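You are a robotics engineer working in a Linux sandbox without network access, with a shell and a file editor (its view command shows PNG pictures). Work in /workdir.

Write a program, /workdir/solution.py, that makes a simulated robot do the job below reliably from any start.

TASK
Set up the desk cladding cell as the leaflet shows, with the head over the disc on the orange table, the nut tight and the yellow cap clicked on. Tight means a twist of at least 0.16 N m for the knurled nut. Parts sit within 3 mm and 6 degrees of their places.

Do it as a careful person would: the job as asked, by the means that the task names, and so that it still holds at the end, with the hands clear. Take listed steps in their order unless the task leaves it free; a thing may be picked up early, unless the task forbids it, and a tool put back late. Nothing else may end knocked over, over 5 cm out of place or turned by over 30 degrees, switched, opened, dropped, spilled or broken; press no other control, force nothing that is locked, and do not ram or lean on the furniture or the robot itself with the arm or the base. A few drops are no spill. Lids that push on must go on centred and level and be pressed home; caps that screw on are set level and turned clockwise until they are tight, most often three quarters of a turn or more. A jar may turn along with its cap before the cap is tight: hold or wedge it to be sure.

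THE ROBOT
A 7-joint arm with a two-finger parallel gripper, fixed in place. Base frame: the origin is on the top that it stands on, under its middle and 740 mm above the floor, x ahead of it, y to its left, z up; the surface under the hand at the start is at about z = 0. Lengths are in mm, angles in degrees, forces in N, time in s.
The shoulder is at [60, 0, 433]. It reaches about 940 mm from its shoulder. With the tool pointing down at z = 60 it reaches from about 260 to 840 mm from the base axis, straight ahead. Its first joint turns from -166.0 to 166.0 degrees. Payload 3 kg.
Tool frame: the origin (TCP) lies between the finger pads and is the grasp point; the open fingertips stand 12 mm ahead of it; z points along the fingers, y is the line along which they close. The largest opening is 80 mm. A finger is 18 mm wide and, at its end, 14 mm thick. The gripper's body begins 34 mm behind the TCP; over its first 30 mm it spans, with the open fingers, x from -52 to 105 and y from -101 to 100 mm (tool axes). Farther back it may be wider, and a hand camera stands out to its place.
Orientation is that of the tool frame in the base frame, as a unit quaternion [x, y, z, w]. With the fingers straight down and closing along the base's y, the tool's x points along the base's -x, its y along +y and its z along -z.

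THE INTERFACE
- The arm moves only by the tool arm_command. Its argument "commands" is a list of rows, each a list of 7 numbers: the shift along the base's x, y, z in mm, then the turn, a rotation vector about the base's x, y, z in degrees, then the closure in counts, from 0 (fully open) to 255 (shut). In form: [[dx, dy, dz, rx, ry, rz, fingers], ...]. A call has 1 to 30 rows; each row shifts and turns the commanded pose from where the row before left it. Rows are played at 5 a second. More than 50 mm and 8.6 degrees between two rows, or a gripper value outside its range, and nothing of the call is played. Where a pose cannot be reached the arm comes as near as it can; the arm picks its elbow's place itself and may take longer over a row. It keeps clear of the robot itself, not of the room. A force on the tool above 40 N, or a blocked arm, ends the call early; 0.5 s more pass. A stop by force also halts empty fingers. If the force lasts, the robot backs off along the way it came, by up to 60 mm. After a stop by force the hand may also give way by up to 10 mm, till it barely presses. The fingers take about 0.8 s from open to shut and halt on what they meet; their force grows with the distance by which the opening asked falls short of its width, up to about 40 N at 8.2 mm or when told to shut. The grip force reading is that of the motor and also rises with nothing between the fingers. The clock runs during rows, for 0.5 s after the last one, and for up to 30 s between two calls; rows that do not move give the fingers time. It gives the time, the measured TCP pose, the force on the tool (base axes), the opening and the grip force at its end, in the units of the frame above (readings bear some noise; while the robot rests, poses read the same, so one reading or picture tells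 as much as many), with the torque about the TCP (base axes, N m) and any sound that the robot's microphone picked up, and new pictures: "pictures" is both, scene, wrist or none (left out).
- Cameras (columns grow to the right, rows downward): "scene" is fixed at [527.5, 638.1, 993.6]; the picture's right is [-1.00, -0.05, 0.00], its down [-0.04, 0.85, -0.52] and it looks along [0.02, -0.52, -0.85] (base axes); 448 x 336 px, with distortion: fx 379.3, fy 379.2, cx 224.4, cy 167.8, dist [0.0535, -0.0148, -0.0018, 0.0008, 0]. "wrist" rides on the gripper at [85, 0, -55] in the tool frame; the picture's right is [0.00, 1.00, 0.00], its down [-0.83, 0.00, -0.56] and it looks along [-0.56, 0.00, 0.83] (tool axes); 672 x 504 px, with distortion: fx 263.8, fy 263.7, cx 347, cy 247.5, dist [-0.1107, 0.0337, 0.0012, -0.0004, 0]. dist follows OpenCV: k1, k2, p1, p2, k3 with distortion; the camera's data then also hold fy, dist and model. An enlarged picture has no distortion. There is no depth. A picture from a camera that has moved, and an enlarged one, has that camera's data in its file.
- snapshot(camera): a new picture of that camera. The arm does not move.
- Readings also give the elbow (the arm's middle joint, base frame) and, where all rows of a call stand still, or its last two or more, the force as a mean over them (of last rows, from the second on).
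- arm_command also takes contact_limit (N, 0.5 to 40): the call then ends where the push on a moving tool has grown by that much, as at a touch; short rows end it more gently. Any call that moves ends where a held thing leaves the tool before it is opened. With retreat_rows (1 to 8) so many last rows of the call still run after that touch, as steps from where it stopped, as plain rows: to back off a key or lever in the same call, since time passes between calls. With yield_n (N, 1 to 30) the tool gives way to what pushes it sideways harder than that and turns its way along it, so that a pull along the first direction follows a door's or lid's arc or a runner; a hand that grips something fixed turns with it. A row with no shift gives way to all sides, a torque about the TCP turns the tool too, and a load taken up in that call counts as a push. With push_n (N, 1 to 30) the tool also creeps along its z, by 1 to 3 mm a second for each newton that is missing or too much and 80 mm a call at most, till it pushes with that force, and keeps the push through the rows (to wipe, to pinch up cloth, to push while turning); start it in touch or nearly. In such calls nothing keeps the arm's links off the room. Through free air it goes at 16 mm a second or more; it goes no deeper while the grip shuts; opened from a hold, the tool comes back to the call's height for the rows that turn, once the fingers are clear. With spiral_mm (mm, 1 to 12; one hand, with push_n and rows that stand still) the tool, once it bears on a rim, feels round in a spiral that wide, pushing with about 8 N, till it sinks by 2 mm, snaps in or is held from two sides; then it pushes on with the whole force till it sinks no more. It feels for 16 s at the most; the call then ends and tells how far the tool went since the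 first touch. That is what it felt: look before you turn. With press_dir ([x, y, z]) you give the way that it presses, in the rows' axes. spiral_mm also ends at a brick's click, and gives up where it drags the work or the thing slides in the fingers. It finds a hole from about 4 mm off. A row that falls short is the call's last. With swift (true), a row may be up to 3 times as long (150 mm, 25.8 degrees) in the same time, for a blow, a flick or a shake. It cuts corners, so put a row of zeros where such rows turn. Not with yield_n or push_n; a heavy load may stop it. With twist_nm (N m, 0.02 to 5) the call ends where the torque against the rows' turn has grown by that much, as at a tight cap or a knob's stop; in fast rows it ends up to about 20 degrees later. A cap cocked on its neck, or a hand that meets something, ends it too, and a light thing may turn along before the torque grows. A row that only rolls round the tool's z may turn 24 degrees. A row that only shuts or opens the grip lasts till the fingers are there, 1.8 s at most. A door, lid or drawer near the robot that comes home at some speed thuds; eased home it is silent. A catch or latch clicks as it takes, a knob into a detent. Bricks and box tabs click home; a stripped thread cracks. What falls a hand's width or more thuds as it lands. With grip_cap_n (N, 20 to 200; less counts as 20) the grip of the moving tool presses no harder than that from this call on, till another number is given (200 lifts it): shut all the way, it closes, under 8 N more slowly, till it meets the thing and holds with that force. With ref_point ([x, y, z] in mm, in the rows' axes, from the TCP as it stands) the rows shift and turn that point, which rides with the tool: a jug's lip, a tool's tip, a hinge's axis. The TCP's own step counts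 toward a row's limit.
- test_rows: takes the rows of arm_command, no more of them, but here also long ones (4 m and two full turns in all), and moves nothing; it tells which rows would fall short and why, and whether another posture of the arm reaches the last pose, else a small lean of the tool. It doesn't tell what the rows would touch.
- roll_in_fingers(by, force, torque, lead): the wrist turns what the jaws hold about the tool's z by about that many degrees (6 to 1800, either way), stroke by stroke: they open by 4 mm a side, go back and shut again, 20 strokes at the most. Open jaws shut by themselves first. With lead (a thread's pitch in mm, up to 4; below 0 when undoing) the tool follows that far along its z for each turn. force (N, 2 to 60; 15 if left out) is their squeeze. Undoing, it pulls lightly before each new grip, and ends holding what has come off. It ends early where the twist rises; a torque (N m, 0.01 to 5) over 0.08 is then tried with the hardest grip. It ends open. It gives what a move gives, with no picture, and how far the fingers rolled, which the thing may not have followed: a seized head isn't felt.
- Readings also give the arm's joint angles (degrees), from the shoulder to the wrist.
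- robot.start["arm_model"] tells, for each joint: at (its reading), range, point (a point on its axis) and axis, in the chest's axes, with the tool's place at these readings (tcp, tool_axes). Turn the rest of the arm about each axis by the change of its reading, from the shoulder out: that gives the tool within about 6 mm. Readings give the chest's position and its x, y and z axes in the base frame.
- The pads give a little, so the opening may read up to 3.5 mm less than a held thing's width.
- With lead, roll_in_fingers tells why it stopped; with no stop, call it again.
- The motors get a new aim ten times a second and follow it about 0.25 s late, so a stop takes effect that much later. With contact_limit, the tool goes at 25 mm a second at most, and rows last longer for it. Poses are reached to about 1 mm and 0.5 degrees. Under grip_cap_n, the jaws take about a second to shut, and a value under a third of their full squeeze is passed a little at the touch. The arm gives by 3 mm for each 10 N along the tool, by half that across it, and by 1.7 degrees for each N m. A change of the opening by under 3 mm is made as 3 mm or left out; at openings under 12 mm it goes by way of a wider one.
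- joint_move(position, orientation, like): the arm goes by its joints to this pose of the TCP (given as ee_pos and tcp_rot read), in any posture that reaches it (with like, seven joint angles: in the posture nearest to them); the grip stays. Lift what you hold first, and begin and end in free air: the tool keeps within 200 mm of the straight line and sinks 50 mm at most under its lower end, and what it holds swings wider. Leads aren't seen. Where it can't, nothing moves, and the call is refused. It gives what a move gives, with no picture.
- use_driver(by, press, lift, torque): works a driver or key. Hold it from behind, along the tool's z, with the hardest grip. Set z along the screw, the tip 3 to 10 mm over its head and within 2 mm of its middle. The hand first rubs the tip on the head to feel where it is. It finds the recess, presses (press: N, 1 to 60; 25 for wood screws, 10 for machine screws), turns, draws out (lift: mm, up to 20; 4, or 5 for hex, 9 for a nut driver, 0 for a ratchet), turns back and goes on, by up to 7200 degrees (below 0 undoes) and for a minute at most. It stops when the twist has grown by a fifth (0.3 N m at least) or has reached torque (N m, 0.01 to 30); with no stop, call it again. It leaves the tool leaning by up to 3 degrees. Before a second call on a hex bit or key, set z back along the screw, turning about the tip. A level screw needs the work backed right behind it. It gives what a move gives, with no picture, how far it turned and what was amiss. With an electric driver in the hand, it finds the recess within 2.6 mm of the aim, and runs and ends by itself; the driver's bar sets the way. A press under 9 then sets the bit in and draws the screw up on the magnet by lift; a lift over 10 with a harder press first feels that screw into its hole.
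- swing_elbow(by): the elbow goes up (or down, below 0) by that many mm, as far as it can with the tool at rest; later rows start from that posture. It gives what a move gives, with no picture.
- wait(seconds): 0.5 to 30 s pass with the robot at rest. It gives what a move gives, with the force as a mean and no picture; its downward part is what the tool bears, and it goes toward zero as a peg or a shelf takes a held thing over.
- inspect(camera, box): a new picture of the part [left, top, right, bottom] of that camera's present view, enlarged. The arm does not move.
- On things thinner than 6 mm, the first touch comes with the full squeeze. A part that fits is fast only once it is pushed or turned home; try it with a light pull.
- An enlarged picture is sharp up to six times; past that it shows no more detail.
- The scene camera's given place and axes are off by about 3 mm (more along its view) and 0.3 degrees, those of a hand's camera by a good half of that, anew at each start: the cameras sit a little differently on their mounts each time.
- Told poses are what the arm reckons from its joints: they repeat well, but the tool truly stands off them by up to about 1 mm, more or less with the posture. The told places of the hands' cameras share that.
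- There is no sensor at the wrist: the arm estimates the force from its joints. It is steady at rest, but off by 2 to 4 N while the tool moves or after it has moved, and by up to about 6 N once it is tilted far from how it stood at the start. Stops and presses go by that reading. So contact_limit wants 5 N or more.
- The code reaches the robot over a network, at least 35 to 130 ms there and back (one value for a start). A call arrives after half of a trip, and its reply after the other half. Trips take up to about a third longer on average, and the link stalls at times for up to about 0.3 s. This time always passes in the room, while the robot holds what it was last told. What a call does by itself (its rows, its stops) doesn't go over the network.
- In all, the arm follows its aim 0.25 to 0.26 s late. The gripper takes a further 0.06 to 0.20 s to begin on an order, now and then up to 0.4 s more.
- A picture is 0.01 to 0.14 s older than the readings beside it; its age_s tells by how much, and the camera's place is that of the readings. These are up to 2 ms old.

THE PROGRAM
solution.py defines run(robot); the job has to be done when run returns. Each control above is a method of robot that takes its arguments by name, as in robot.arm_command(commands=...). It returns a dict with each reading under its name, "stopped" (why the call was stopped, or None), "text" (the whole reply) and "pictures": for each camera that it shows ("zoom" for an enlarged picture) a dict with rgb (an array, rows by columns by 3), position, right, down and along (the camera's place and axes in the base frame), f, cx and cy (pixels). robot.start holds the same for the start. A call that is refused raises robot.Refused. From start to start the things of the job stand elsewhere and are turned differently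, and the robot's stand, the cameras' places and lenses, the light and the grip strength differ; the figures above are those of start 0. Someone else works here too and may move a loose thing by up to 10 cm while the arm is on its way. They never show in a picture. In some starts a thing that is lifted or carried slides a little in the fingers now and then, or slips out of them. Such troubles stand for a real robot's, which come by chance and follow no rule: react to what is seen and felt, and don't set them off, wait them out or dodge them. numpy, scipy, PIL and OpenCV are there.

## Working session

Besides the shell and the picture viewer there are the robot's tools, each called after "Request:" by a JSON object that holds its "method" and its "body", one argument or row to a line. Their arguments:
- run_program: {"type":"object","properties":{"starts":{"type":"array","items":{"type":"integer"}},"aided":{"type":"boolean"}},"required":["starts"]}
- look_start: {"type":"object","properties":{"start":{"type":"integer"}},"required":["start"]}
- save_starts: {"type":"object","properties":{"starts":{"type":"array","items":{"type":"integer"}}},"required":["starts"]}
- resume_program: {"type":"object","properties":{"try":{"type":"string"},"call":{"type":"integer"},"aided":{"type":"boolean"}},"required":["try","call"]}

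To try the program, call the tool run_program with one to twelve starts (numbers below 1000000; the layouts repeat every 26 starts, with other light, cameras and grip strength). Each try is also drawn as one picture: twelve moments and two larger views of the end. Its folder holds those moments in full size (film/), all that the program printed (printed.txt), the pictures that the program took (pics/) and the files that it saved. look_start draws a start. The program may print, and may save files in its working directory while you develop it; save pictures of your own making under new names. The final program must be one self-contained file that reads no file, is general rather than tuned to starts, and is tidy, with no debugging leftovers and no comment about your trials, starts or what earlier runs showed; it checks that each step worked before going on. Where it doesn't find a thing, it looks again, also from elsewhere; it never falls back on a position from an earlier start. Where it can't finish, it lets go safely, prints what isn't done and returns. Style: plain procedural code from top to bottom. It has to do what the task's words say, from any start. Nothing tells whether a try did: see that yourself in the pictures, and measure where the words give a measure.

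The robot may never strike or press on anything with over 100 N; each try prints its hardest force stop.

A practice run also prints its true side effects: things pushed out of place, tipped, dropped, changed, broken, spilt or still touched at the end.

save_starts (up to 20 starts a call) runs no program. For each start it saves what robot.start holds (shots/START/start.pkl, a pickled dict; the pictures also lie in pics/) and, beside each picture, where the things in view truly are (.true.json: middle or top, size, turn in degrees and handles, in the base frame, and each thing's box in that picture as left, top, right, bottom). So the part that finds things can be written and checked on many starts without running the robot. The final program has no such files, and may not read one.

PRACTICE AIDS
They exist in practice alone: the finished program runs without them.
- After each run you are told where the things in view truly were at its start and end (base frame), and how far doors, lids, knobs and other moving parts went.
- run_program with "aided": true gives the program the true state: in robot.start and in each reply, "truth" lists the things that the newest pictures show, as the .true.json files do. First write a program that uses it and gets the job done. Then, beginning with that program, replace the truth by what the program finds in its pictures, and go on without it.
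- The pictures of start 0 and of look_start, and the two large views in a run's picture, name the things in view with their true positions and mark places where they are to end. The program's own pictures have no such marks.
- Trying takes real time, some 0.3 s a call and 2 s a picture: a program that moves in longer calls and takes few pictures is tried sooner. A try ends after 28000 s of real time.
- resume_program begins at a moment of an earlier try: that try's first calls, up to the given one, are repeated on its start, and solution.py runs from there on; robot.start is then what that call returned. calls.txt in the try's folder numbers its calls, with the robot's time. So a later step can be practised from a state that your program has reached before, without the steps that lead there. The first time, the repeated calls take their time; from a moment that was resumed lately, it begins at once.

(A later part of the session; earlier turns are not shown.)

```bash
cd /workdir && cat src/30_arm.py src/40_pictures.py src/05_debug.py
```

```text
# ---------------------------------------------------------------- the arm's joints

def learn_arm(start):
    model, origin, axes = start["arm_model"], np.array(start["chest position"]), np.array(start["chest axes"])
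    S.rest = np.radians(model["at"])
    S.low, S.high = np.radians(np.array(model["range"]) + [4, -4]).T
    S.low[3] = np.radians(33)
    S.pivots, S.axes = np.array(model["point"]) @ axes + origin, unit(np.array(model["axis"]) @ axes)
    S.rest_tool = pose(np.array(model["tcp"]) @ axes + origin,
                       Rotation.from_matrix((np.array(model["tool_axes"]) @ axes).T).as_matrix())
    S.shoulder = S.pivots[0]


def forward(joints):
    """Tool poses, and the joints' pivots and axes, for rows of joint angles."""
    n = len(joints)
    R, shift = np.tile(np.eye(3), (n, 1, 1)), np.zeros((n, 3))
    pivots, axes = np.empty((n, 7, 3)), np.empty((n, 7, 3))
    for j in range(7):
        pivots[:, j], axes[:, j] = R @ S.pivots[j] + shift, R @ S.axes[j]
        K, a = np.cross(np.eye(3), S.axes[j]), (joints[:, j] - S.rest[j])[:, None, None]
        R = R @ (np.eye(3) + np.sin(a) * K + (1 - np.cos(a)) * (K @ K))
        shift = pivots[:, j] - R @ S.pivots[j]
    T = np.tile(np.eye(4), (n, 1, 1))
    T[:, :3, :3], T[:, :3, 3] = R, shift
    return T @ S.rest_tool, pivots, axes


def inverse(tools, joints):
    """Joint angles near the given ones for each tool pose, and whether they reach it."""
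    joints, left = np.clip(joints, S.low, S.high), np.arange(len(tools))
    for _ in range(25):
        T, pivots, axes = forward(joints[left])
        twist = Rotation.from_matrix(tools[left, :3, :3] @ T[:, :3, :3].transpose(0, 2, 1)).as_rotvec()
        error = np.concatenate([(tools[left, :3, 3] - T[:, :3, 3]) / 300, twist], 1)
        J = np.concatenate([np.cross(axes, T[:, None, :3, 3] - pivots) / 300, axes], 2)
        off = np.linalg.norm(error, axis=1) > 0.002
        left, error, J = left[off], error[off], J[off]
        if not len(left):
            break
        for _ in range(2):
            step = (J @ np.linalg.solve(J.transpose(0, 2, 1) @ J + 5e-4 * np.eye(6), error[..., None]))[..., 0]
            J = J * ~((joints[left] <= S.low) & (step < 0) | (joints[left] >= S.high) & (step > 0))[..., None]
        joints[left] = np.clip(joints[left] + step / np.maximum(1, np.abs(step).max(1, keepdims=True) / 0.4), S.low, S.high)
    return joints, ~np.isin(np.arange(len(tools)), left)


def awkwardness(joints):
    room = np.degrees(np.minimum(joints - S.low, S.high - joints))
    return (1.2 * joints[..., 2] ** 2 + 0.4 * joints[..., 4] ** 2
            + (np.maximum(0, 1 - room / [15, 10, 15, 12, 15, 15, 25]) ** 2).sum(-1))


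def postures(tools, ground, rise=0):
    """The easiest joint angles for each tool pose and their awkwardness, infinite where there are none.

    The tool must also be able to go straight up from there by the rise.
    """
    seeds = np.radians([[-1.2 * swung, 15, swung, 115, 0, 45, 0] for swung in (0, -45, 45)]
                       + [[0, 20, 0, 150, flipped, 0, 0] for flipped in (-140, 140)])
    tools = np.repeat(tools, len(seeds), 0)
    start, reach = np.tile(seeds, (len(tools) // len(seeds), 1)), tools[:, :2, 3] - S.shoulder[:2]
    start[:, 0] += np.arctan2(reach[:, 1], reach[:, 0])
    spin = forward(start)[0][:, :3, :3].transpose(0, 2, 1) @ tools[:, :3, :3]
    roll, midway = np.arctan2(spin[:, 1, 0] - spin[:, 0, 1], spin[:, 0, 0] + spin[:, 1, 1]), (S.low[6] + S.high[6]) / 2
    start[:, 6] = (roll - midway + np.pi) % (2 * np.pi) + midway - np.pi
    joints, good = inverse(tools, start)
    good &= arm_room(ground, joints) > 0
    cost = np.full(len(tools), np.inf)
    if good.any():
        above, reached = inverse(lifted(tools[good], rise), joints[good])
        reached &= np.abs(above - joints[good]).max(1) < 0.7
        cost[good] = np.where(reached, np.maximum(awkwardness(joints[good]), awkwardness(above)), np.inf)
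    best = len(seeds) * np.arange(len(tools) // len(seeds)) + cost.reshape(-1, len(seeds)).argmin(1)
    return joints[best], cost[best]


# ---------------------------------------------------------------- room to move

MAP_CORNER, MAP_SIZE = np.array([-700, -1100]), (960, 1104)


def grow(heights, cells):
    return cv2.dilate(heights, cv2.getStructuringElement(cv2.MORPH_ELLIPSE, (2 * cells + 1, 2 * cells + 1)))


def map_index(points, pitch=2):
    index = ((points[..., :2] - MAP_CORNER) / pitch).astype(int)
    return tuple(np.clip(index[..., k], 0, MAP_SIZE[k] * 2 // pitch - 1) for k in (0, 1))


def height_map(without=(), floor=0):
    """Heights of all known things on a 2 mm grid, widened by 2, 6 and 14 mm and by the arm's girth."""
    heights = np.full(MAP_SIZE, floor, np.float32)
    for name, T in S.things.items():
        if name not in without and name != S.held:
            shape = WOBBLY_NOZZLE if name == "nozzle" and T[2, 2] > 0.9 and T[2, 3] < 10 else SHAPES[name]
            points = apply(T, skin(shape, 4 if name in ("stand", "leaflet") else 1.4))
            np.maximum.at(heights, map_index(points), points[:, 2])
    tight = grow(heights, 1)
    wide = grow(tight, 2)
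    coarse = heights.reshape(MAP_SIZE[0] // 4, 4, -1, 4).max((1, 3))
    girth = np.max([grow(coarse, cells) + rise for cells, rise in ((8, 22), (7, 42), (5, 57), (3, 63))], 0)
    return SimpleNamespace(bare=heights, tight=tight, wide=wide, roomy=grow(wide, 4), girth=girth)


def headroom(heights, poses, points):
    """For each pose, how far the points that ride with it stay above the heights."""
    world = points.astype(np.float32) @ poses[:, :3, :3].transpose(0, 2, 1).astype(np.float32) + poses[:, None, :3, 3]
    return (world[..., 2] - heights[map_index(world)]).min(1, initial=np.inf)


def arm_room(ground, joints):
    """How far the wrist, the forearm and the elbow stay above the things on the desk."""
    T, pivots, axes = forward(joints)
    wrist, side, back = pivots[:, 5], axes[:, 5], -axes[:, 4]
    balls = np.stack([T[:, :3, 3] - 205 * T[:, :3, 2], wrist, wrist + 70 * side, wrist + 60 * (side + back),
                      wrist + 50 * side + 130 * back, wrist + 25 * side + 200 * back, wrist + 270 * back, pivots[:, 3]], 1)
    own_base = np.linalg.norm(balls[..., :2] - S.shoulder[:2], axis=-1) < 230
    own_base[:, :5] = False
    return np.where(own_base, 99, balls[..., 2] - ground.girth[map_index(balls, 8)]).min(1)


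def carried_points():
    points = [skin(HAND, 14), skin(fingers(S.opening), 10)]
    if S.held:
        points.append(apply(S.in_hand, skin(SHAPES[S.held], 9)))
    return np.concatenate(points)


# ---------------------------------------------------------------- moving

def note(reply):
    """Keeps the readings of a reply."""
    S.tool = pose(reply["ee_pos"], Rotation.from_quat(reply["tcp_rot"]).as_matrix())
    S.joints, S.opening, S.force = np.radians(reply["joint angles"]), reply["opening"], np.array(reply["force"])
    S.heard += str(reply.get("heard", ""))
    dbg_reply(reply)  #DBG
    return reply


def play(rows, **options):
    """Plays rows, and keeps track of the pose that the arm is told to hold."""
    for first in range(0, len(rows), 30):
        batch = np.array(rows[first:first + 30], float)
        reply = note(S.robot.arm_command(commands=[[*row, S.closure] for row in batch.tolist()], **options))
        for row in batch:
            S.aim = about(S.aim[:3, 3], row) @ S.aim
        if reply["stopped"] or "push_n" in options or max(off_by(S.aim)) > 4:
            S.aim = S.tool
            break
    return reply


def steps_between(first, last, stride):
    step = np.concatenate([last[:3, 3] - first[:3, 3], rotation_between(first, last)])
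    n = int(max(np.linalg.norm(step[:3]) / stride, np.linalg.norm(step[3:]) / 6)) + 1
    return [step / n] * n


def off_by(tool):
    return np.linalg.norm(tool[:3, 3] - S.tool[:3, 3]), np.linalg.norm(rotation_between(S.tool, tool))


def check_arrival(tool, reply):
    if S.held and S.opening < S.held_width - 2:
        raise Trouble(f"the {S.held} slipped in the fingers")
    if reply["stopped"] or max(off_by(tool)) > 4:
        raise Trouble(f"the arm stopped {off_by(tool)[0]:.0f} mm short: {reply['stopped']}")


def line(*tools, stride=25, **options):
    """Goes through the poses in straight lines."""
    rows = [row for first, last in zip((S.aim,) + tools, tools) for row in steps_between(first, last, stride)]
    check_arrival(tools[-1], play(rows, **options))


def closure_for(opening):
    return int(round(255 * (1 - np.clip(opening, 0, 80) / 80.2)))


def set_jaws(opening):
    S.closure = closure_for(opening)
    play([np.zeros(6)] * 2)


def by_joints(tool, joints):
    try:
        reply = S.robot.joint_move(position=tool[:3, 3].tolist(), like=np.degrees(joints).tolist(),
                                   orientation=Rotation.from_matrix(tool[:3, :3]).as_quat().tolist())
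    except S.robot.Refused as refusal:
        raise Trouble(f"the arm can't go there: {refusal}")
    note(reply)
    log("   posture off", np.degrees(S.joints - joints).round()) if np.abs(S.joints - joints).max() > 0.06 else 0  #DBG
    S.aim = tool if max(off_by(tool)) < 2 else S.tool
    check_arrival(tool, reply)


def sweep(first, last):
    """Joint angles at short steps along the way between two postures."""
    return np.linspace(first, last, int(np.abs(last - first).max() / 0.03) + 2)


def straight_up(tool, joints):
    """Poses from this one upward, as far as the arm gets, each with its joint angles."""
    way = [(tool, joints)]
    while tool[2, 3] < 430:
        tool = lifted(tool, 45)
        (joints,), (good,) = inverse(tool[None], joints[None])
        if not good or np.abs(joints - way[-1][1]).max() > 0.35:
            break
        way.append((tool, joints))
    return way


def climb(way, ground, points):
    """A way that gets higher than the straight one, found by trying small swerves, leans and swings of the elbow."""
    ways = [way[:k + 1] for k in range(len(way))]
    for _ in range(40):
        ways.sort(key=lambda way: 30 * awkwardness(way[-1][1]) + 4 * len(way) - way[-1][0][2, 3])
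        if ways[0][-1][0][2, 3] > 380:
            break
        parents = [ways[int(k) % len(ways)] for k in S.chance.exponential(12, 120)]
        steps = S.chance.normal([0, 0, 22, 0, 0, 0], [20, 20, 16, 5, 5, 4], (120, 6)) * S.chance.uniform(0.3, 1.3, (120, 1))
        tools = np.array([about(way[-1][0][:3, 3], step) @ way[-1][0] for way, step in zip(parents, steps)])
        before = np.array([way[-1][1] for way in parents])
        after, good = inverse(tools, before + S.chance.normal(0, 0.12, before.shape))
        good &= (np.abs(after - before).max(1) < 0.4) & (arm_room(ground, after) > 0)
        for share in 1, 0.65, 0.3:
            between = forward(before[good] + share * (after - before)[good])[0]
            good[good] = headroom(ground.wide, between, points) > 4
        ways += [parents[k] + [(tools[k], after[k])] for k in np.flatnonzero(good)]
    return ways[0]


def crossing(ups, downs, ground, points):
    """The stops of the lowest clear way from the foot of one way up to the foot of another, or None."""
    cramped = arm_room(ground, S.joints[None])[0] <= 5
    for i, j in sorted(np.ndindex(len(ups), len(downs)), key=sum):
        path = sweep(ups[i][1], downs[j][1])
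        poses, clear = forward(path)[0], arm_room(ground, path) > 5
        if clear[clear[:12].argmax() * cramped:].all() and headroom(ground.roomy, poses, points).min() > 18:
            length = np.linalg.norm(np.diff(poses[:, :3, 3], axis=0), axis=1).sum()
            between = np.linspace(0, len(path) - 1, int(length / 350) + 2)[1:-1].astype(int)
            log("travel", i, j, "to", downs[0][0][:3, 3], "q", np.degrees(downs[0][1]).round())  #DBG
            return ups[1:i + 1] + [(poses[k], path[k]) for k in between] + downs[j::-1]


def travel(tool, joints, ground):
    """Goes by the joints to a pose in free air: up, across as low as is clear, and down."""
    points, ends = carried_points(), (straight_up(S.tool, S.joints), straight_up(tool, joints))
    stops = crossing(*ends, ground, points)
    for _ in range(3):
        log("climbing") if not stops else 0  #DBG
        stops = stops or crossing(*[climb(way, ground, points) for way in ends], ground, points)
    if not stops:
        raise Trouble("there is no clear way for the arm")
    for stop in stops:
        by_joints(*stop)
# ---------------------------------------------------------------- pictures

def make_view(picture, on_hand=True):
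    """A picture with its camera's pose T. For the hand's camera, that is reckoned from the tool's."""
    T = pose(picture["position"], Rotation.from_matrix(
        np.stack([picture["right"], picture["down"], picture["along"]], 1)).as_matrix())
    rgb = np.asarray(picture["rgb"])
    view = SimpleNamespace(T=T, f=picture["f"], centre=np.array([picture["cx"], picture["cy"]]), lens=picture.get("dist"),
                           rgb=rgb, soft=cv2.GaussianBlur(rgb.astype(np.float32) + 20, (0, 0), 0.8), in_front={}, mask=None)
    view.level = np.percentile(view.soft.mean(2), 75)
    if on_hand:
        view.tool = pose(S.tool[:3, 3], T[:3, :3] @ S.mount[:3, :3].T)
        view.T = view.tool @ S.mount @ nudge(S.mount_error)
        log("      view offset", T[:3, 3] - apply(view.tool, [85, 0, -55]))  #DBG
        view.in_front["hand"] = PALM + fingers(S.opening), view.tool
    dbg_view(view)  #DBG
    return view


def project(view, points):
    local = unapply(view.T, points)
    flat = local[..., :2] / np.maximum(local[..., 2:], 1e-3)
    if view.lens is not None:
        k1, k2, p1, p2 = view.lens[:4]
        x, y = flat[..., 0], flat[..., 1]
        r2 = np.minimum(x * x + y * y, 6)
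        gain = 1 + k1 * r2 + k2 * r2 * r2
        flat = np.stack([x * gain + 2 * p1 * x * y + p2 * (r2 + 2 * x * x),
                         y * gain + p1 * (r2 + 2 * y * y) + 2 * p2 * x * y], -1)
    return view.centre + view.f * flat


def in_picture(view, pixels, border=3):
    return ((pixels > border) & (pixels < np.array(view.rgb.shape[1::-1]) - 1 - border)).all(-1)


def sample(image, pixels):
    """An image's values at any array of pixel places."""
    flat = pixels.reshape(-1, 2).astype(np.float32)
    grid = np.concatenate([flat, np.zeros((-len(flat) % 2048, 2), np.float32)]).reshape(-1, 2048, 2)
    values = cv2.remap(image, grid, None, cv2.INTER_LINEAR, borderMode=cv2.BORDER_REPLICATE)
    return values.reshape(grid.size // 2, -1)[:len(flat)].reshape(pixels.shape[:-1] + (-1,))


def enlarged(frame):
    view = make_view(S.robot.inspect(camera="wrist", box=np.round(frame).astype(int).tolist())["pictures"]["zoom"])
    if S.held:
        view.in_front[S.held] = SHAPES[S.held], view.tool @ S.in_hand
    return view


def close_up(points, margin=0):
    """A new view from the hand, enlarged round some points."""
    whole = S.cameras["wrist"]
    whole.T = S.tool @ S.mount
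    size = np.array(whole.rgb.shape[1::-1])
    pixels = np.clip(project(whole, points), 0, size)
    spare = margin * whole.f / np.linalg.norm(np.mean(points, 0) - whole.T[:3, 3])
    half = size / 2 * np.clip(((np.ptp(pixels, axis=0) + 2 * spare + 8) / size).max(), 1 / 6, 0.98)
    centre = np.clip((pixels.min(0) + pixels.max(0)) / 2, half, size - half)
    return enlarged(np.concatenate([centre - half, centre + half]))


def look_down(spot, height, ground):
    """Takes the hand's camera over a spot of the desk, or as near as the arm gets."""
    tools, costs = [], []
    inward = unit((S.shoulder - spot) * [1, 1, 0])
    for back in -160, -80, 0, 80, 160, 240, 320:
        eye = np.array([*spot[:2], height]) + back * inward
        for yaw in range(0, 360, 45):
            R = swing(-Z, unit(spot - eye)) @ turn(Z, yaw) @ turn(Y, 16) @ DOWN
            tools.append(pose(eye - R @ S.mount[:3, 3], R))
            costs.append(abs(back) / 60)
    joints, effort = postures(np.array(tools), ground)
    cost = costs + effort + 0.3 * np.abs(joints - S.joints).max(1)
    cost[headroom(ground.roomy, np.array(tools), carried_points()) < 25] = np.inf
    if not np.isfinite(cost.min()):
        raise Trouble("the camera can't be taken there")
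    travel(tools[cost.argmin()], joints[cost.argmin()], ground)


def overview():
    """A view, enlarged twice, of what lies ahead of the fingers."""
    width, height = S.cameras["wrist"].rgb.shape[1::-1]
    return enlarged([width / 4, height / 14, 3 * width / 4, height / 14 + height / 2])


def begin(robot):
    S.robot, S.held, S.closure, S.mount_error = robot, None, 0, np.zeros(6)
    S.things, S.seated, S.heard = {"stand": pose()}, {}, ""
    S.chance = np.random.default_rng(0)
    learn_arm(robot.start)
    note(robot.start)
    S.aim = S.tool
    S.cameras = {name: make_view(picture, False) for name, picture in robot.start["pictures"].items()}
    S.mount = np.linalg.inv(S.tool) @ S.cameras["wrist"].T


# ---- debugging aids, left out of the final build
import os, pickle, time
np.set_printoptions(precision=2, suppress=True, linewidth=220)
DBG = SimpleNamespace(file=None, t0=time.time(), truth={}, sim=0, n=0, quiet=False, colour=False, save=True)
def log(*a):
    if DBG.quiet: return
    if DBG.file is None: DBG.file = open("log.txt", "w")
    print(f"[{DBG.sim:.0f}s {time.time()-DBG.t0:.0f}r]", *[round(float(x), 2) if isinstance(x, (float, np.floating)) else x for x in a], file=DBG.file, flush=True)
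def dbg_reply(r):
    DBG.sim = r["time"]; DBG.n += 1
    odd = [l for l in r["text"].split("\n") if l.split(":")[0] not in ("time", "ee_pos", "tcp_rot", "force", "moment", "opening", "grip_force", "joint angles", "elbow", "chest position", "chest axes", "joints allow a turn about the tool's z of", "mean force", "stops so far")]
    log("   .", r["ee_pos"], "F", r["force"], "op", r["opening"], r["grip_force"], "q", np.round(r["joint angles"]).astype(int), *odd)
    seen = {}
    for t in r.get("truth", []):
        k = t["name"]; seen[k] = seen.get(k, 0) + 1; k += str(seen[k])
        old = DBG.truth.get(k)
        if old and "panel" not in k and (np.linalg.norm(np.subtract(old["centre"], t["centre"])) > 1.5 or abs(old["tilt"] - t["tilt"]) > 1):
            log("      truth", t["name"], t["centre"], "yaw", t["yaw"], "tilt", t["tilt"])
        DBG.truth[k] = t
def dump(name, what):
    pickle.dump(what, open(name + ".pkl", "wb"))


def dbg_view(view):
    if DBG.quiet or not DBG.save: return
    DBG.views = getattr(DBG, "views", 0) + 1
    d = {k: v for k, v in vars(view).items() if k != "soft"}
    d["rgb"] = cv2.imencode(".png", d["rgb"])[1]
    dump(f"view{DBG.views:03d}", dict(view=d, things=dict(S.things), held=S.held, in_hand=getattr(S, "in_hand", None), opening=S.opening, mount_error=S.mount_error, seated={k: tuple(v) for k, v in S.seated.items()}))
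    log("      view", DBG.views)
```

```bash
cd /workdir && cat src/50_fitting.py src/60_planning.py
```

```text
# ---------------------------------------------------------------- fitting solids to pictures

def in_sight(view, name, points):
    """Which points lie in the picture with no other known thing in front of them."""
    eye = view.T[:3, 3]
    pixels = project(view, points)
    keep = in_picture(view, pixels)
    if view.mask is not None and keep.any():
        keep &= sample(view.mask, pixels)[:, 0] > 0.5
    others = {other: (SHAPES[other], T) for other, T in S.things.items() if other not in SHEETS + ["stand", S.held]}
    for other, (shape, T) in {**others, **view.in_front}.items():
        if other != name and keep.any():
            ray, offset = unit(points - eye), apply(T, middle(shape)) - eye
            near = keep & (np.linalg.norm(np.cross(ray, offset), axis=1) < radius(shape) + 1)
            keep[near] = ~hidden(shape, unapply(T, points[near]), unapply(T, eye))
    return keep


def edges_in_view(view, name, T):
    shape = SHAPES[name]
    points, directions = edges(shape, unapply(T, view.T[:3, 3]), np.clip(radius(shape) / 25, 1, 4))
    keep = in_sight(view, name, apply(T, points))
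    return points[keep], directions[keep]


def edge_offsets(view, points, directions, reach):
    """For each edge point: the way across the edge, how far that way the picture's edge lies, and its clearness."""
    across = unit(np.cross(points - view.T[:3, 3], directions))
    pitch = max(np.median(unapply(view.T, points)[:, 2]) / view.f, reach / 25, 0.12)
    reach = max(reach, 1.5 * pitch)
    steps = pitch * np.arange(-int(reach / pitch) - 2, int(reach / pitch) + 3)
    here = project(view, points)
    sideways, along = project(view, points + across) - here, project(view, points + directions * 1.5 * pitch) - here
    profile = sum(sample(view.soft, (here + k * along)[:, None] + steps[:, None] * sideways[:, None]) for k in (-1, 0, 1))
    slope = np.linalg.norm(profile[:, 2:] - profile[:, :-2], axis=2) / profile.mean((1, 2))[:, None]
    before, peak, after, steps = slope[:, :-2], slope[:, 1:-1], slope[:, 2:], steps[2:-2]
    score = (peak >= before) * (peak > after) * (peak > 0.045) * np.minimum(peak, 0.4) * np.exp(-3 * (steps / reach) ** 2)
    best = np.arange(len(points)), score.argmax(1)
    between = 0.5 * (before - after)[best] / (before - 2 * peak + after - 1e-6)[best]
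    offset = steps[best[1]] + pitch * np.clip(between, -0.5, 0.5)
    return across, offset, (score[best] > 0) * np.minimum(peak[best] / 0.12, 1) / (1 + (2.5 * offset / reach) ** 2) ** 2


def levers(points, across, centre):
    """How the edges move across themselves with a shift and with a turn, in degrees, about a centre."""
    return np.concatenate([across, np.radians(np.cross(points - centre, across))], 1)


def fit(name, guess, views, doubt, reach=4, axes=np.eye(3), slack=0.15, mount_doubt=0.001):
    """The pose T that best explains the views, with the share and the surplus length of edges that they confirm.

    doubt tells how far the guess may be off in shifts along, and turns about, the given axes. Each view's
    camera may be off by the slack, and all of them alike by mount_doubt; that error is given too.
    """
    frame = np.kron(np.eye(2), axes)
    camera_doubt = np.repeat([slack, slack / 10] * len(views) + [mount_doubt, mount_doubt / 10], 3)
    prior = block_diag(np.diag(camera_doubt ** -2.0), frame @ np.diag(np.asarray(doubt, float) ** -2) @ frame.T)
    centre, steps, T = apply(guess, middle(SHAPES[name])), np.zeros((len(views) + 2, 6)), guess
    views = [SimpleNamespace(**vars(view), first=view.T) for view in views]
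    for k, reach in enumerate(np.geomspace(reach, 0.7, 9 if reach < 7 else 15)):
        if k % 3 == 0:
            outlines = [edges_in_view(view, name, T) for view in views]
        normal, pull, shown = prior.copy(), -prior @ steps.ravel(), []
        for i, (view, (points, directions)) in enumerate(zip(views, outlines)):
            if len(points) > 20:
                world = apply(T, points)
                across, offset, weight = edge_offsets(view, world, directions @ T[:3, :3].T, reach)
                shown.append(np.sqrt(weight))
                J = np.zeros((len(points), len(steps), 6))
                J[:, i] = J[:, -2] = -levers(unapply(view.T, world), across @ view.T[:3, :3], 0)
                J[:, -1] = levers(world, across, centre + steps[-1, :3])
                J, weight = J.reshape(len(points), -1), 2 * weight / max(reach, 1)
                normal, pull = normal + J.T @ (J * weight[:, None]), pull + J.T @ (weight * offset)
        steps += np.linalg.solve(normal, pull).reshape(-1, 6)
        T = about(centre, steps[-1]) @ guess
        for view, step in zip(views, steps):
            view.T = view.first @ nudge(step + steps[-2])
    newest = shown[-1].mean() if shown else 0
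    shown = np.concatenate(shown + [np.zeros(5)])
    return SimpleNamespace(T=T, share=shown.mean(), newest=newest, surplus=(shown - 0.45).sum(), mount_error=steps[-2])


def tint(values):
    """Redness and blueness of logarithmic colours."""
    return values[..., 0] - values[..., 1], values[..., 2] - values[..., 1]


def colour_fits(name, T, views):
    """Whether the views show the part's colour where it would stand."""
    shape, colours = SHAPES[name], []
    surface = skin(shape, 4)[np.abs(distance(shape, skin(shape, 4))) < 0.2]
    for view in views:
        points = apply(T, surface[~hidden(shape, surface, unapply(T, view.T[:3, 3]))])
        points = points[in_sight(view, name, points)]
        if len(points):
            colours.append(np.log(sample(view.soft, project(view, points)) / view.level))
    if not colours:
        return False
    colour = np.median(np.concatenate(colours), 0)
    log("      colour", name, np.array([*tint(colour), colour.mean()])) if DBG.colour else 0  #DBG
    return all(low <= value <= high for value, (low, high) in zip([*tint(colour), colour.mean()], COLOURS[name]))


# ---------------------------------------------------------------- searching

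def resting(name, rotation, spot=(0, 0)):
    """The pose of a part that lies on the desk, turned so, with its middle over a spot."""
    centre = rotation @ middle(SHAPES[name])
    return pose([spot[0] - centre[0], spot[1] - centre[1], -(skin(SHAPES[name], 2) @ rotation[2]).min()], rotation)


def uncovered(view, without):
    """The view, with a mask of the pixels in which no known thing stands."""
    mask = np.pad(np.ones(np.subtract(view.rgb.shape[:2], 8), np.float32), 4)
    solids = {name: (SHAPES[name], T) for name, T in S.things.items() if name not in without}
    for shape, T in {**solids, **view.in_front}.values():
        for piece in shape:
            points = apply(T, skin((piece[:-1] + (False,),), 12))
            points = points[unapply(view.T, points)[:, 2] > 0.3 * np.linalg.norm(points - view.T[:3, 3], axis=1)]
            if len(points):
                cv2.fillConvexPoly(mask, cv2.convexHull(project(view, points).astype(np.int32)), 0)
    return SimpleNamespace(**{**vars(view), "mask": cv2.erode(mask, np.ones((7, 7)))})


def edge_map(views, places):
    """The edges that the views show on a level grid of places, as complex numbers."""
    total, weights = 0, 1e-6
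    for view in views:
        pixels, rays = project(view, places), unit(view.T[:3, 3] - places)
        blur = 0.7 * view.f / (view.T[2, 3] - places[0, 0, 2])
        flat = np.log(sample(cv2.GaussianBlur(view.soft, (0, 0), blur), pixels))
        field = ((cv2.Scharr(flat, -1, 0, 1) - 1j * cv2.Scharr(flat, -1, 1, 0)) ** 2).sum(2) / 32 ** 2
        weight = sample(view.mask, pixels)[..., 0] * (rays @ view.T[:3, 2] < 0) * rays[..., 2] ** 10
        total, weights = total + weight * field / (np.abs(field) + 0.06 ** 2), weights + weight
    return gaussian_filter(total / weights, 0.6).astype(np.complex64)


def likely_poses(name, stance, views, spot, spread):
    """Poses round a spot at which the upper edges of a thing in this stance match the views, the best first."""
    points, directions = edges(SHAPES[name], unapply(stance, Z * 1e5), 1.5)
    points, directions = apply(stance, points), directions @ stance[:3, :3].T
    height = np.percentile(points[:, 2], 55)
    keep = (np.abs(points[:, 2] - height) < 14) & (np.abs(directions[:, 2]) < 0.7)
    points, directions = points[keep] @ [1, 1j, 0], directions[keep] @ [1, 1j, 0]
    span = np.arange(-spread, spread, 2.0)
    places = np.stack(np.broadcast_arrays(spot[0] + span, spot[1] + span[:, None], height), -1)
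    spectrum = fft2(edge_map(views, places))
    standing = name in ROUND and abs(stance[2, 2]) > 0.99
    yaws = np.linspace(0, 360, 1 if standing else 24 + int(np.abs(points).max()), endpoint=False)
    scores = []
    for spin in np.exp(1j * np.radians(yaws)):
        pattern, at = np.zeros(spectrum.shape, np.complex64), np.round(points * spin / 2)
        np.add.at(pattern, (at.imag.astype(int), at.real.astype(int)), (directions * spin) ** 2 / len(points))
        scores.append(ifft2(spectrum * fft2(pattern).conj()).real)
    best, which = np.max(scores, 0), np.argmax(scores, 0)
    peaks = np.argwhere((best > 0.2) & (best == cv2.dilate(best, np.ones((7, 7)))))
    peaks = sorted(map(tuple, peaks), key=lambda peak: -best[peak])
    DBG.scores = [best[peak] for peak in peaks]  #DBG
    return [pose(places[peak] * [1, 1, 0], turn(Z, yaws[which[peak]])) @ stance for peak in peaks[:30]]


def clashes(name, T):
    points = apply(T, skin(SHAPES[name], 8))
    return any((distance(SHAPES[other], unapply(place, points)) < -1.5).mean() > 0.3
               for other, place in S.things.items() if other not in (name, S.held))


def search(name, views, spot, spread, floor=0, under=()):
    """The best fit of a part anywhere round a spot, or None. It may lie on the things named as under it."""
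    found, support = [], height_map([other for other in S.things if other not in under]).wide if under else None
    for rest in RESTS[name] + LEANING.get(name, []):
        masked = [uncovered(view, (name, *under, "holder" if rest == UPRIGHT else "")) for view in views]
        guesses = likely_poses(name, lifted(resting(name, turn(rest, 1)), floor), masked, spot, spread)
        guesses = [T for T in guesses if not under or support[map_index(apply(T, middle(SHAPES[name])))] > floor - 3]
        for T in islice((T for T in guesses if colour_fits(name, T, views) and not clashes(name, T)), 3):
            lean = 0.3 if rest == UPRIGHT else 5
            result = fit(name, T, masked, [8, 8, lean, lean, lean, 8], 5, slack=0.7)
            log("   cand", name, rest, apply(result.T, middle(SHAPES[name])), "tilt", round(angle(result.T[:3, 2], Z)), round(result.share, 2), round(result.surplus), np.array(DBG.scores[:3]))  #DBG
            if result.share > 0.45 and colour_fits(name, result.T, views):
                found.append(result)
        if rest == UPRIGHT and any(result.share > 0.52 for result in found):
            break
    return max(found, key=lambda result: result.surplus, default=None)


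def find_leaflet(views):
    """Tries poses behind the holder for the one whose outline parts warm paper from what is round it."""
    shifts = np.stack(np.meshgrid(np.arange(130, 330, 6), np.arange(200, 480, 8), 0), -1).reshape(-1, 1, 3)
    foot, side = np.linspace(-200, 200, 20), np.linspace(10, 200, 8)
    best, guess = -np.inf, None
    for yaw in np.arange(-21, 22, 1.5):
        lean, score = pose(rotation=turn(Z, yaw) @ turn(Y, 27)), 0
        rims = np.array([[(0, y, inset) for y in foot] + [(0, s * (210 - inset), z) for z in side for s in (-1, 1)]
                         for inset in (4, -5)])
        points = apply(S.things["cell"], apply(lean, rims)[:, None] + shifts)
        for view in views:
            pixels = project(view, points)
            inner, outer = np.log(sample(view.soft, pixels)) @ [1, 0, -0.6]
            score = score + (np.clip(inner - outer, -0.1, 0.1) * in_picture(view, pixels).all(0)).sum(1)
        if score.max() > best:
            best, guess = score.max(), S.things["cell"] @ pose(shifts[score.argmax(), 0]) @ lean
    return fit("leaflet", guess, views, [5, 5, 0.1, 0.1, 0.1, 1], slack=0.7).T


def orange_spot(view):
    """Where the largest orange patch of a view lies if it is the cell's table, or None."""
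    redness, blueness = tint(np.log(view.soft))
    count, _, stats, centres = cv2.connectedComponentsWithStats(((redness > 0.4) & (blueness < -0.1)).astype(np.uint8))
    if count < 2:
        return None
    largest = 1 + stats[1:, cv2.CC_STAT_AREA].argmax()
    ray = view.T[:3, :3] @ [*((centres[largest] - view.centre) / view.f), 1]
    depth = (44 - view.T[2, 3]) / min(ray[2], -0.1)
    return view.T[:3, 3] + ray * depth if stats[largest, cv2.CC_STAT_AREA] * (depth / view.f) ** 2 > 2500 else None


def find_cell(view):
    spot = orange_spot(view)
    guesses = [] if spot is None else likely_poses("cell", pose(), [uncovered(view, FIXED)], spot, 200)
    results = [fit("cell", T, [view], [9, 9, 0.3, 0.3, 0.3, 5], 6, slack=2) for T in guesses[:3]]
    log("cell", spot, [(round(r.share, 2), round(r.surplus)) for r in results], DBG.scores[:4])  #DBG
    return max((r for r in results if r.share > 0.5), key=lambda r: r.surplus, default=None)


# ---------------------------------------------------------------- choosing grasps

@lru_cache(None)
def grasps(name):
    """The tool poses in a part's frame that hold it, each with the jaws' width and a cost."""
    found, points = [], skin(SHAPES[name], 4)
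    for x, y, z, spin, width, cost in GRIPS[name]:
        for lean in range(-170, 181, 10):
            tool = pose([x, y, z], turn(Z, spin) @ turn(Y, lean) @ DOWN) @ pose(-PAD * Z)
            if distance(HAND, unapply(tool, points)).min() > 4:
                found.append((tool, width, cost))
    return [np.array(column) for column in zip(*found)]


def variants(name, T):
    """The poses of a part that look the same as this one."""
    spins = np.array([0] if name == "arm" else range(0, 360, 15) if name in ROUND else [0, 180])
    if name in ROUND and abs(T[2, 2]) < 0.98:
        spins = np.degrees(np.arctan2(T[2, 1], T[2, 0])) + np.array([0, 180])
    return np.array([T @ pose(rotation=turn(Z, spin)) for spin in spins])


def alike(name, T, near):
    """The variant of a part's pose that is turned most like another pose."""
    if name in ROUND:
        return pose(T[:3, 3], swing(near[:3, 2], T[:3, 2]) @ near[:3, :3])
    return min(variants(name, T), key=lambda other: np.linalg.norm(rotation_between(other, near)))


def seat_pose(seat):
    return S.things[seat.host] @ seat.at if seat.host else seat.at


def stances(name, seat):
    """The poses that a part may have in the fingers at a seat. A sheet may be taken, and a little less put, askew."""
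    stands = variants(name, seat_pose(seat))
    if name in SHEETS:
        pivot, tilts = (Z * 0, (0, -4, 4)) if seat.host else (Z * (SHAPES[name][0][4] - 9), range(-25, 26, 5))
        return np.concatenate([stands @ about(pivot, [0, 0, 0, tilt, 0, 0]) for tilt in tilts])
    return stands


def options_at(name, seat, ground, choice=None):
    """For each grasp, the best way to stand at a seat with it: its cost, the part's pose, a drop, and joint angles."""
    holds, widths, hold_costs = choice or grasps(name)
    stands = stances(name, seat)
    tools = stands[:, None] @ holds
    cost, drop, joints = np.full(tools.shape[:2], np.inf), np.zeros(tools.shape[:2]), np.zeros(tools.shape[:2] + (7,))
    askew = np.abs(tools[..., 2, 1])
    usable = (tools[..., 2, 2] < (-0.995 if seat is SEATS["nut"] else -0.42)) & ((askew < 0.15) | (name in SHEETS))
    usable &= (hold_costs < ROUGH) | (seat.host is None)
    for width in set(widths):
        chosen = usable & (widths == width)
        jaws = np.concatenate([skin(fingers(width + room), 3) for room in (1, JAW_ROOM)])
        tight, wide = (np.minimum(headroom(heights, tools[chosen], jaws), headroom(heights, tools[chosen], skin(HAND, 7)) - 3)
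                       for heights in (ground.tight, ground.wide))
        drop[chosen] = np.maximum(0, 1.4 - tight)
        cost[chosen] = np.where(drop[chosen] > seat.drop, np.inf, drop[chosen] / 10 + 1.2 * (wide < tight - 3) * (wide < 1))
    lean = np.arccos(np.clip(-tools[..., 2, 2], -1, 1))
    cost += lean + 2 * lean ** 2 + 12 * askew * (name in SHEETS)
    chosen = np.isfinite(cost)
    if chosen.any():
        joints[chosen], effort = postures(tools[chosen], ground, seat.depth + 50)
        cost[chosen] += effort
    best = cost.argmin(0), np.arange(len(holds))
    return SimpleNamespace(seat=seat, cost=cost[best], stand=stands[best[0]], drop=drop[best], joints=joints[best])


def free_spot(ground):
    """A place on the desk with room round it, at an easy distance from the robot."""
    spots = apply(S.things["cell"], np.stack(np.meshgrid(range(-240, 121, 10), range(130, 561, 10), 0), -1).reshape(-1, 3))
    room = 2 * cv2.distanceTransform((ground.bare < 1).astype(np.uint8), cv2.DIST_L2, 5)[map_index(spots)]
    reach = np.linalg.norm(spots[:, :2] - S.shoulder[:2], axis=1)
    return spots[np.argmax(np.minimum(room, 125) - 0.35 * np.maximum(np.abs(reach - 520) - 50, 0))]


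def stopovers(name, ground):
    """Seats at which a part can be put down, to be taken anew."""
    if name in SHEETS:
        return [seat for seat in IN_RACK if ground.tight[map_index(seat_pose(seat)[:3, 3])] < 40]
    spot = free_spot(ground)
    rests = [ON_CONE, TIP_UP] if name == "nozzle" else [rest for rest in RESTS[name] if rest != ON_HEAD]
    turns = [turn(Z, yaw) @ turn(rest, 1) for rest in rests for yaw in range(0, 1 if name in ROUND and rest == UPRIGHT else 360, 45)]
    return [IN_TUBE] * (name == "nozzle") + [Seat(None, resting(name, rotation, spot), 0, 0) for rotation in turns]


def overhung(name, without):
    """Whether another loose part lies on this one."""
    above = height_map([other for other in S.things if other not in LOOSE or other in (name, *without, *S.seated)])
    points = apply(S.things[name], skin(SHAPES[name], 3))
    return (above.bare[map_index(points)] > points[:, 2].max() + 2).any()


def plan(name, seat, doubts=0, without=()):
    """The first move of the cheapest way to bring a part to a seat, or None. Doubts are extra costs of its grasps."""
    ground, here = height_map((name, *without)), S.things[name]
    holds, widths, hold_costs = choice = [column.copy() for column in grasps(name)]
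    if S.held:
        holds[S.grasp] = np.linalg.inv(S.in_hand)
    elif name not in S.seated and overhung(name, without):
        return None
    source = Seat(None, here, S.seated[name].depth if name in S.seated else 20, 0)
    stops = [options_at(name, place, ground, choice) for place in (source, seat)]
    stops[0].cost = np.where(np.arange(len(holds)) == S.grasp, 0, np.inf) if S.held else stops[0].cost + doubts
    stops[1].cost += doubts
    if (stops[0].cost + stops[1].cost + hold_costs).min() > REGRASP:
        stops += [options_at(name, place, ground, choice) for place in stopovers(name, ground)]
    costs = np.array([stop.cost for stop in stops])
    moves = costs[:, None] + costs + hold_costs + REGRASP
    rest_of_way = np.where(np.arange(len(stops)) == 1, 0, np.inf)
    for _ in stops:
        rest_of_way[2:] = (moves.min(2) + rest_of_way).min(1)[2:]
    total = moves[0] + rest_of_way[:, None]
    if not np.isfinite(total.min()):
        return None
    to, k = np.unravel_index(total.argmin(), total.shape)
    ends = [SimpleNamespace(seat=stop.seat, stance=np.linalg.inv(seat_pose(stop.seat)) @ stop.stand[k], drop=stop.drop[k],
                            joints=stop.joints[k]) for stop in (stops[0], stops[to])]
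    log("plan", name, "to", ends[1].seat.host, "final" if to == 1 else "stopover", "cost", total.min() - REGRASP, stops[0].cost[k], stops[to].cost[k], "grip", apply(holds[k], PAD * Z), "leans", [round(angle(-Z, (seat_pose(e.seat) @ e.stance @ holds[k])[:3, 2])) for e in ends], "askew", [round(90 - angle(-Z, (seat_pose(e.seat) @ e.stance @ holds[k])[:3, 1])) for e in ends], "drop", ends[1].drop)  #DBG
    return SimpleNamespace(name=name, grasp=k, hold=holds[k], width=widths[k], source=ends[0], target=ends[1])


def corridors(points, ground):
    """The headings and lengths by which a part can slide over the desk, each with the room that it gains."""
    low, tall = (2 * cv2.distanceTransform((ground.bare < height).astype(np.uint8), cv2.DIST_L2, 5) for height in (1, 45))
    room, lengths = np.minimum(low, 30) + np.minimum(tall, 130) / 2, np.arange(0, 101, 5)
    for heading in range(0, 360, 5):
        moved = points + lengths[:, None, None] * (turn(Z, heading) @ X)
        rubbing = (moved[..., 2] + 3 < ground.bare[map_index(moved)]).sum(1)
        merit = room[map_index(moved)].mean(1) - np.abs(np.linalg.norm(moved[:, 0, :2] - S.shoulder[:2], axis=1) - 520) / 15
        for k in 8, 14, 20:
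            if rubbing[:k + 1].max() <= rubbing[0] + 2 and merit[k] > merit[0] + 3:
                yield heading, lengths[k], merit[k] - merit[0]


def plan_push(name):
    """A stroke of one finger that pushes a part into the open: its two ends, joint angles and an opening; or None."""
    ground, crowded = height_map([name]), height_map()
    points, centre = apply(S.things[name], skin(SHAPES[name], 5)), apply(S.things[name], middle(SHAPES[name]))
    strokes = product(corridors(points, ground), (90, 270, 0, 180), range(-20, 21, 5), ((0, 0), (78, -1), (78, 1)))
    for (heading, length, _), spin, lean, (opening, side) in sorted(strokes, key=lambda s: abs(s[2]) / 5 + 2 * abs(s[3][1]) - s[0][2]):
        way, R = turn(Z, heading) @ X, turn(Z, heading + spin) @ turn(Y, lean) @ DOWN
        jaws, hand = skin(fingers(opening), 4), skin(HAND, 9)
        finger = jaws[jaws[:, 1] * side >= 0] @ R.T
        height = max(points[:, 2].min(), 0) + 4 - finger[:, 2].min()
        rear = ((points - centre) @ way).min() - (finger[finger[:, 2] + height < points[:, 2].max()] @ way).max()
        tools = np.array([pose([*centre[:2], height] + way * (rear + step), R) for step in range(-6, length + 1, 4)])
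        checks = (crowded, tools[:1], jaws, 1.4), (crowded, tools[:3], hand, 4.4), (ground, tools, jaws, 1.4), (ground, tools, hand, 4.4)
        if (spin % 180 or not side) and all(headroom(heights.tight, *what).min() > need for heights, *what, need in checks):
            joints, effort = postures(tools[[0, -1]], ground, 70)
            if effort.max() < 6 and np.abs(joints[0] - joints[1]).max() < 1:
                log("push", name, tools[0, :3, 3], tools[-1, :3, 3], spin, lean, opening)  #DBG
                return tools[0], tools[-1], joints[0], opening


def hemmed_in_later(name):
    """Whether the parts that go on before this one would leave no way to take it."""
    if name not in S.things or np.linalg.norm(unapply(S.things["cell"], S.things[name][:3, 3])[:2]) > 240:
        return False
    now = dict(S.things)
    for other in LOOSE[:LOOSE.index(name)]:
        S.things[other] = seat_pose(SEATS[other])
    ground = height_map([other for other in LOOSE[LOOSE.index(name):]])
    S.things = now
    return np.isinf(options_at(name, Seat(None, now[name], 20, 0), ground).cost).all()
```

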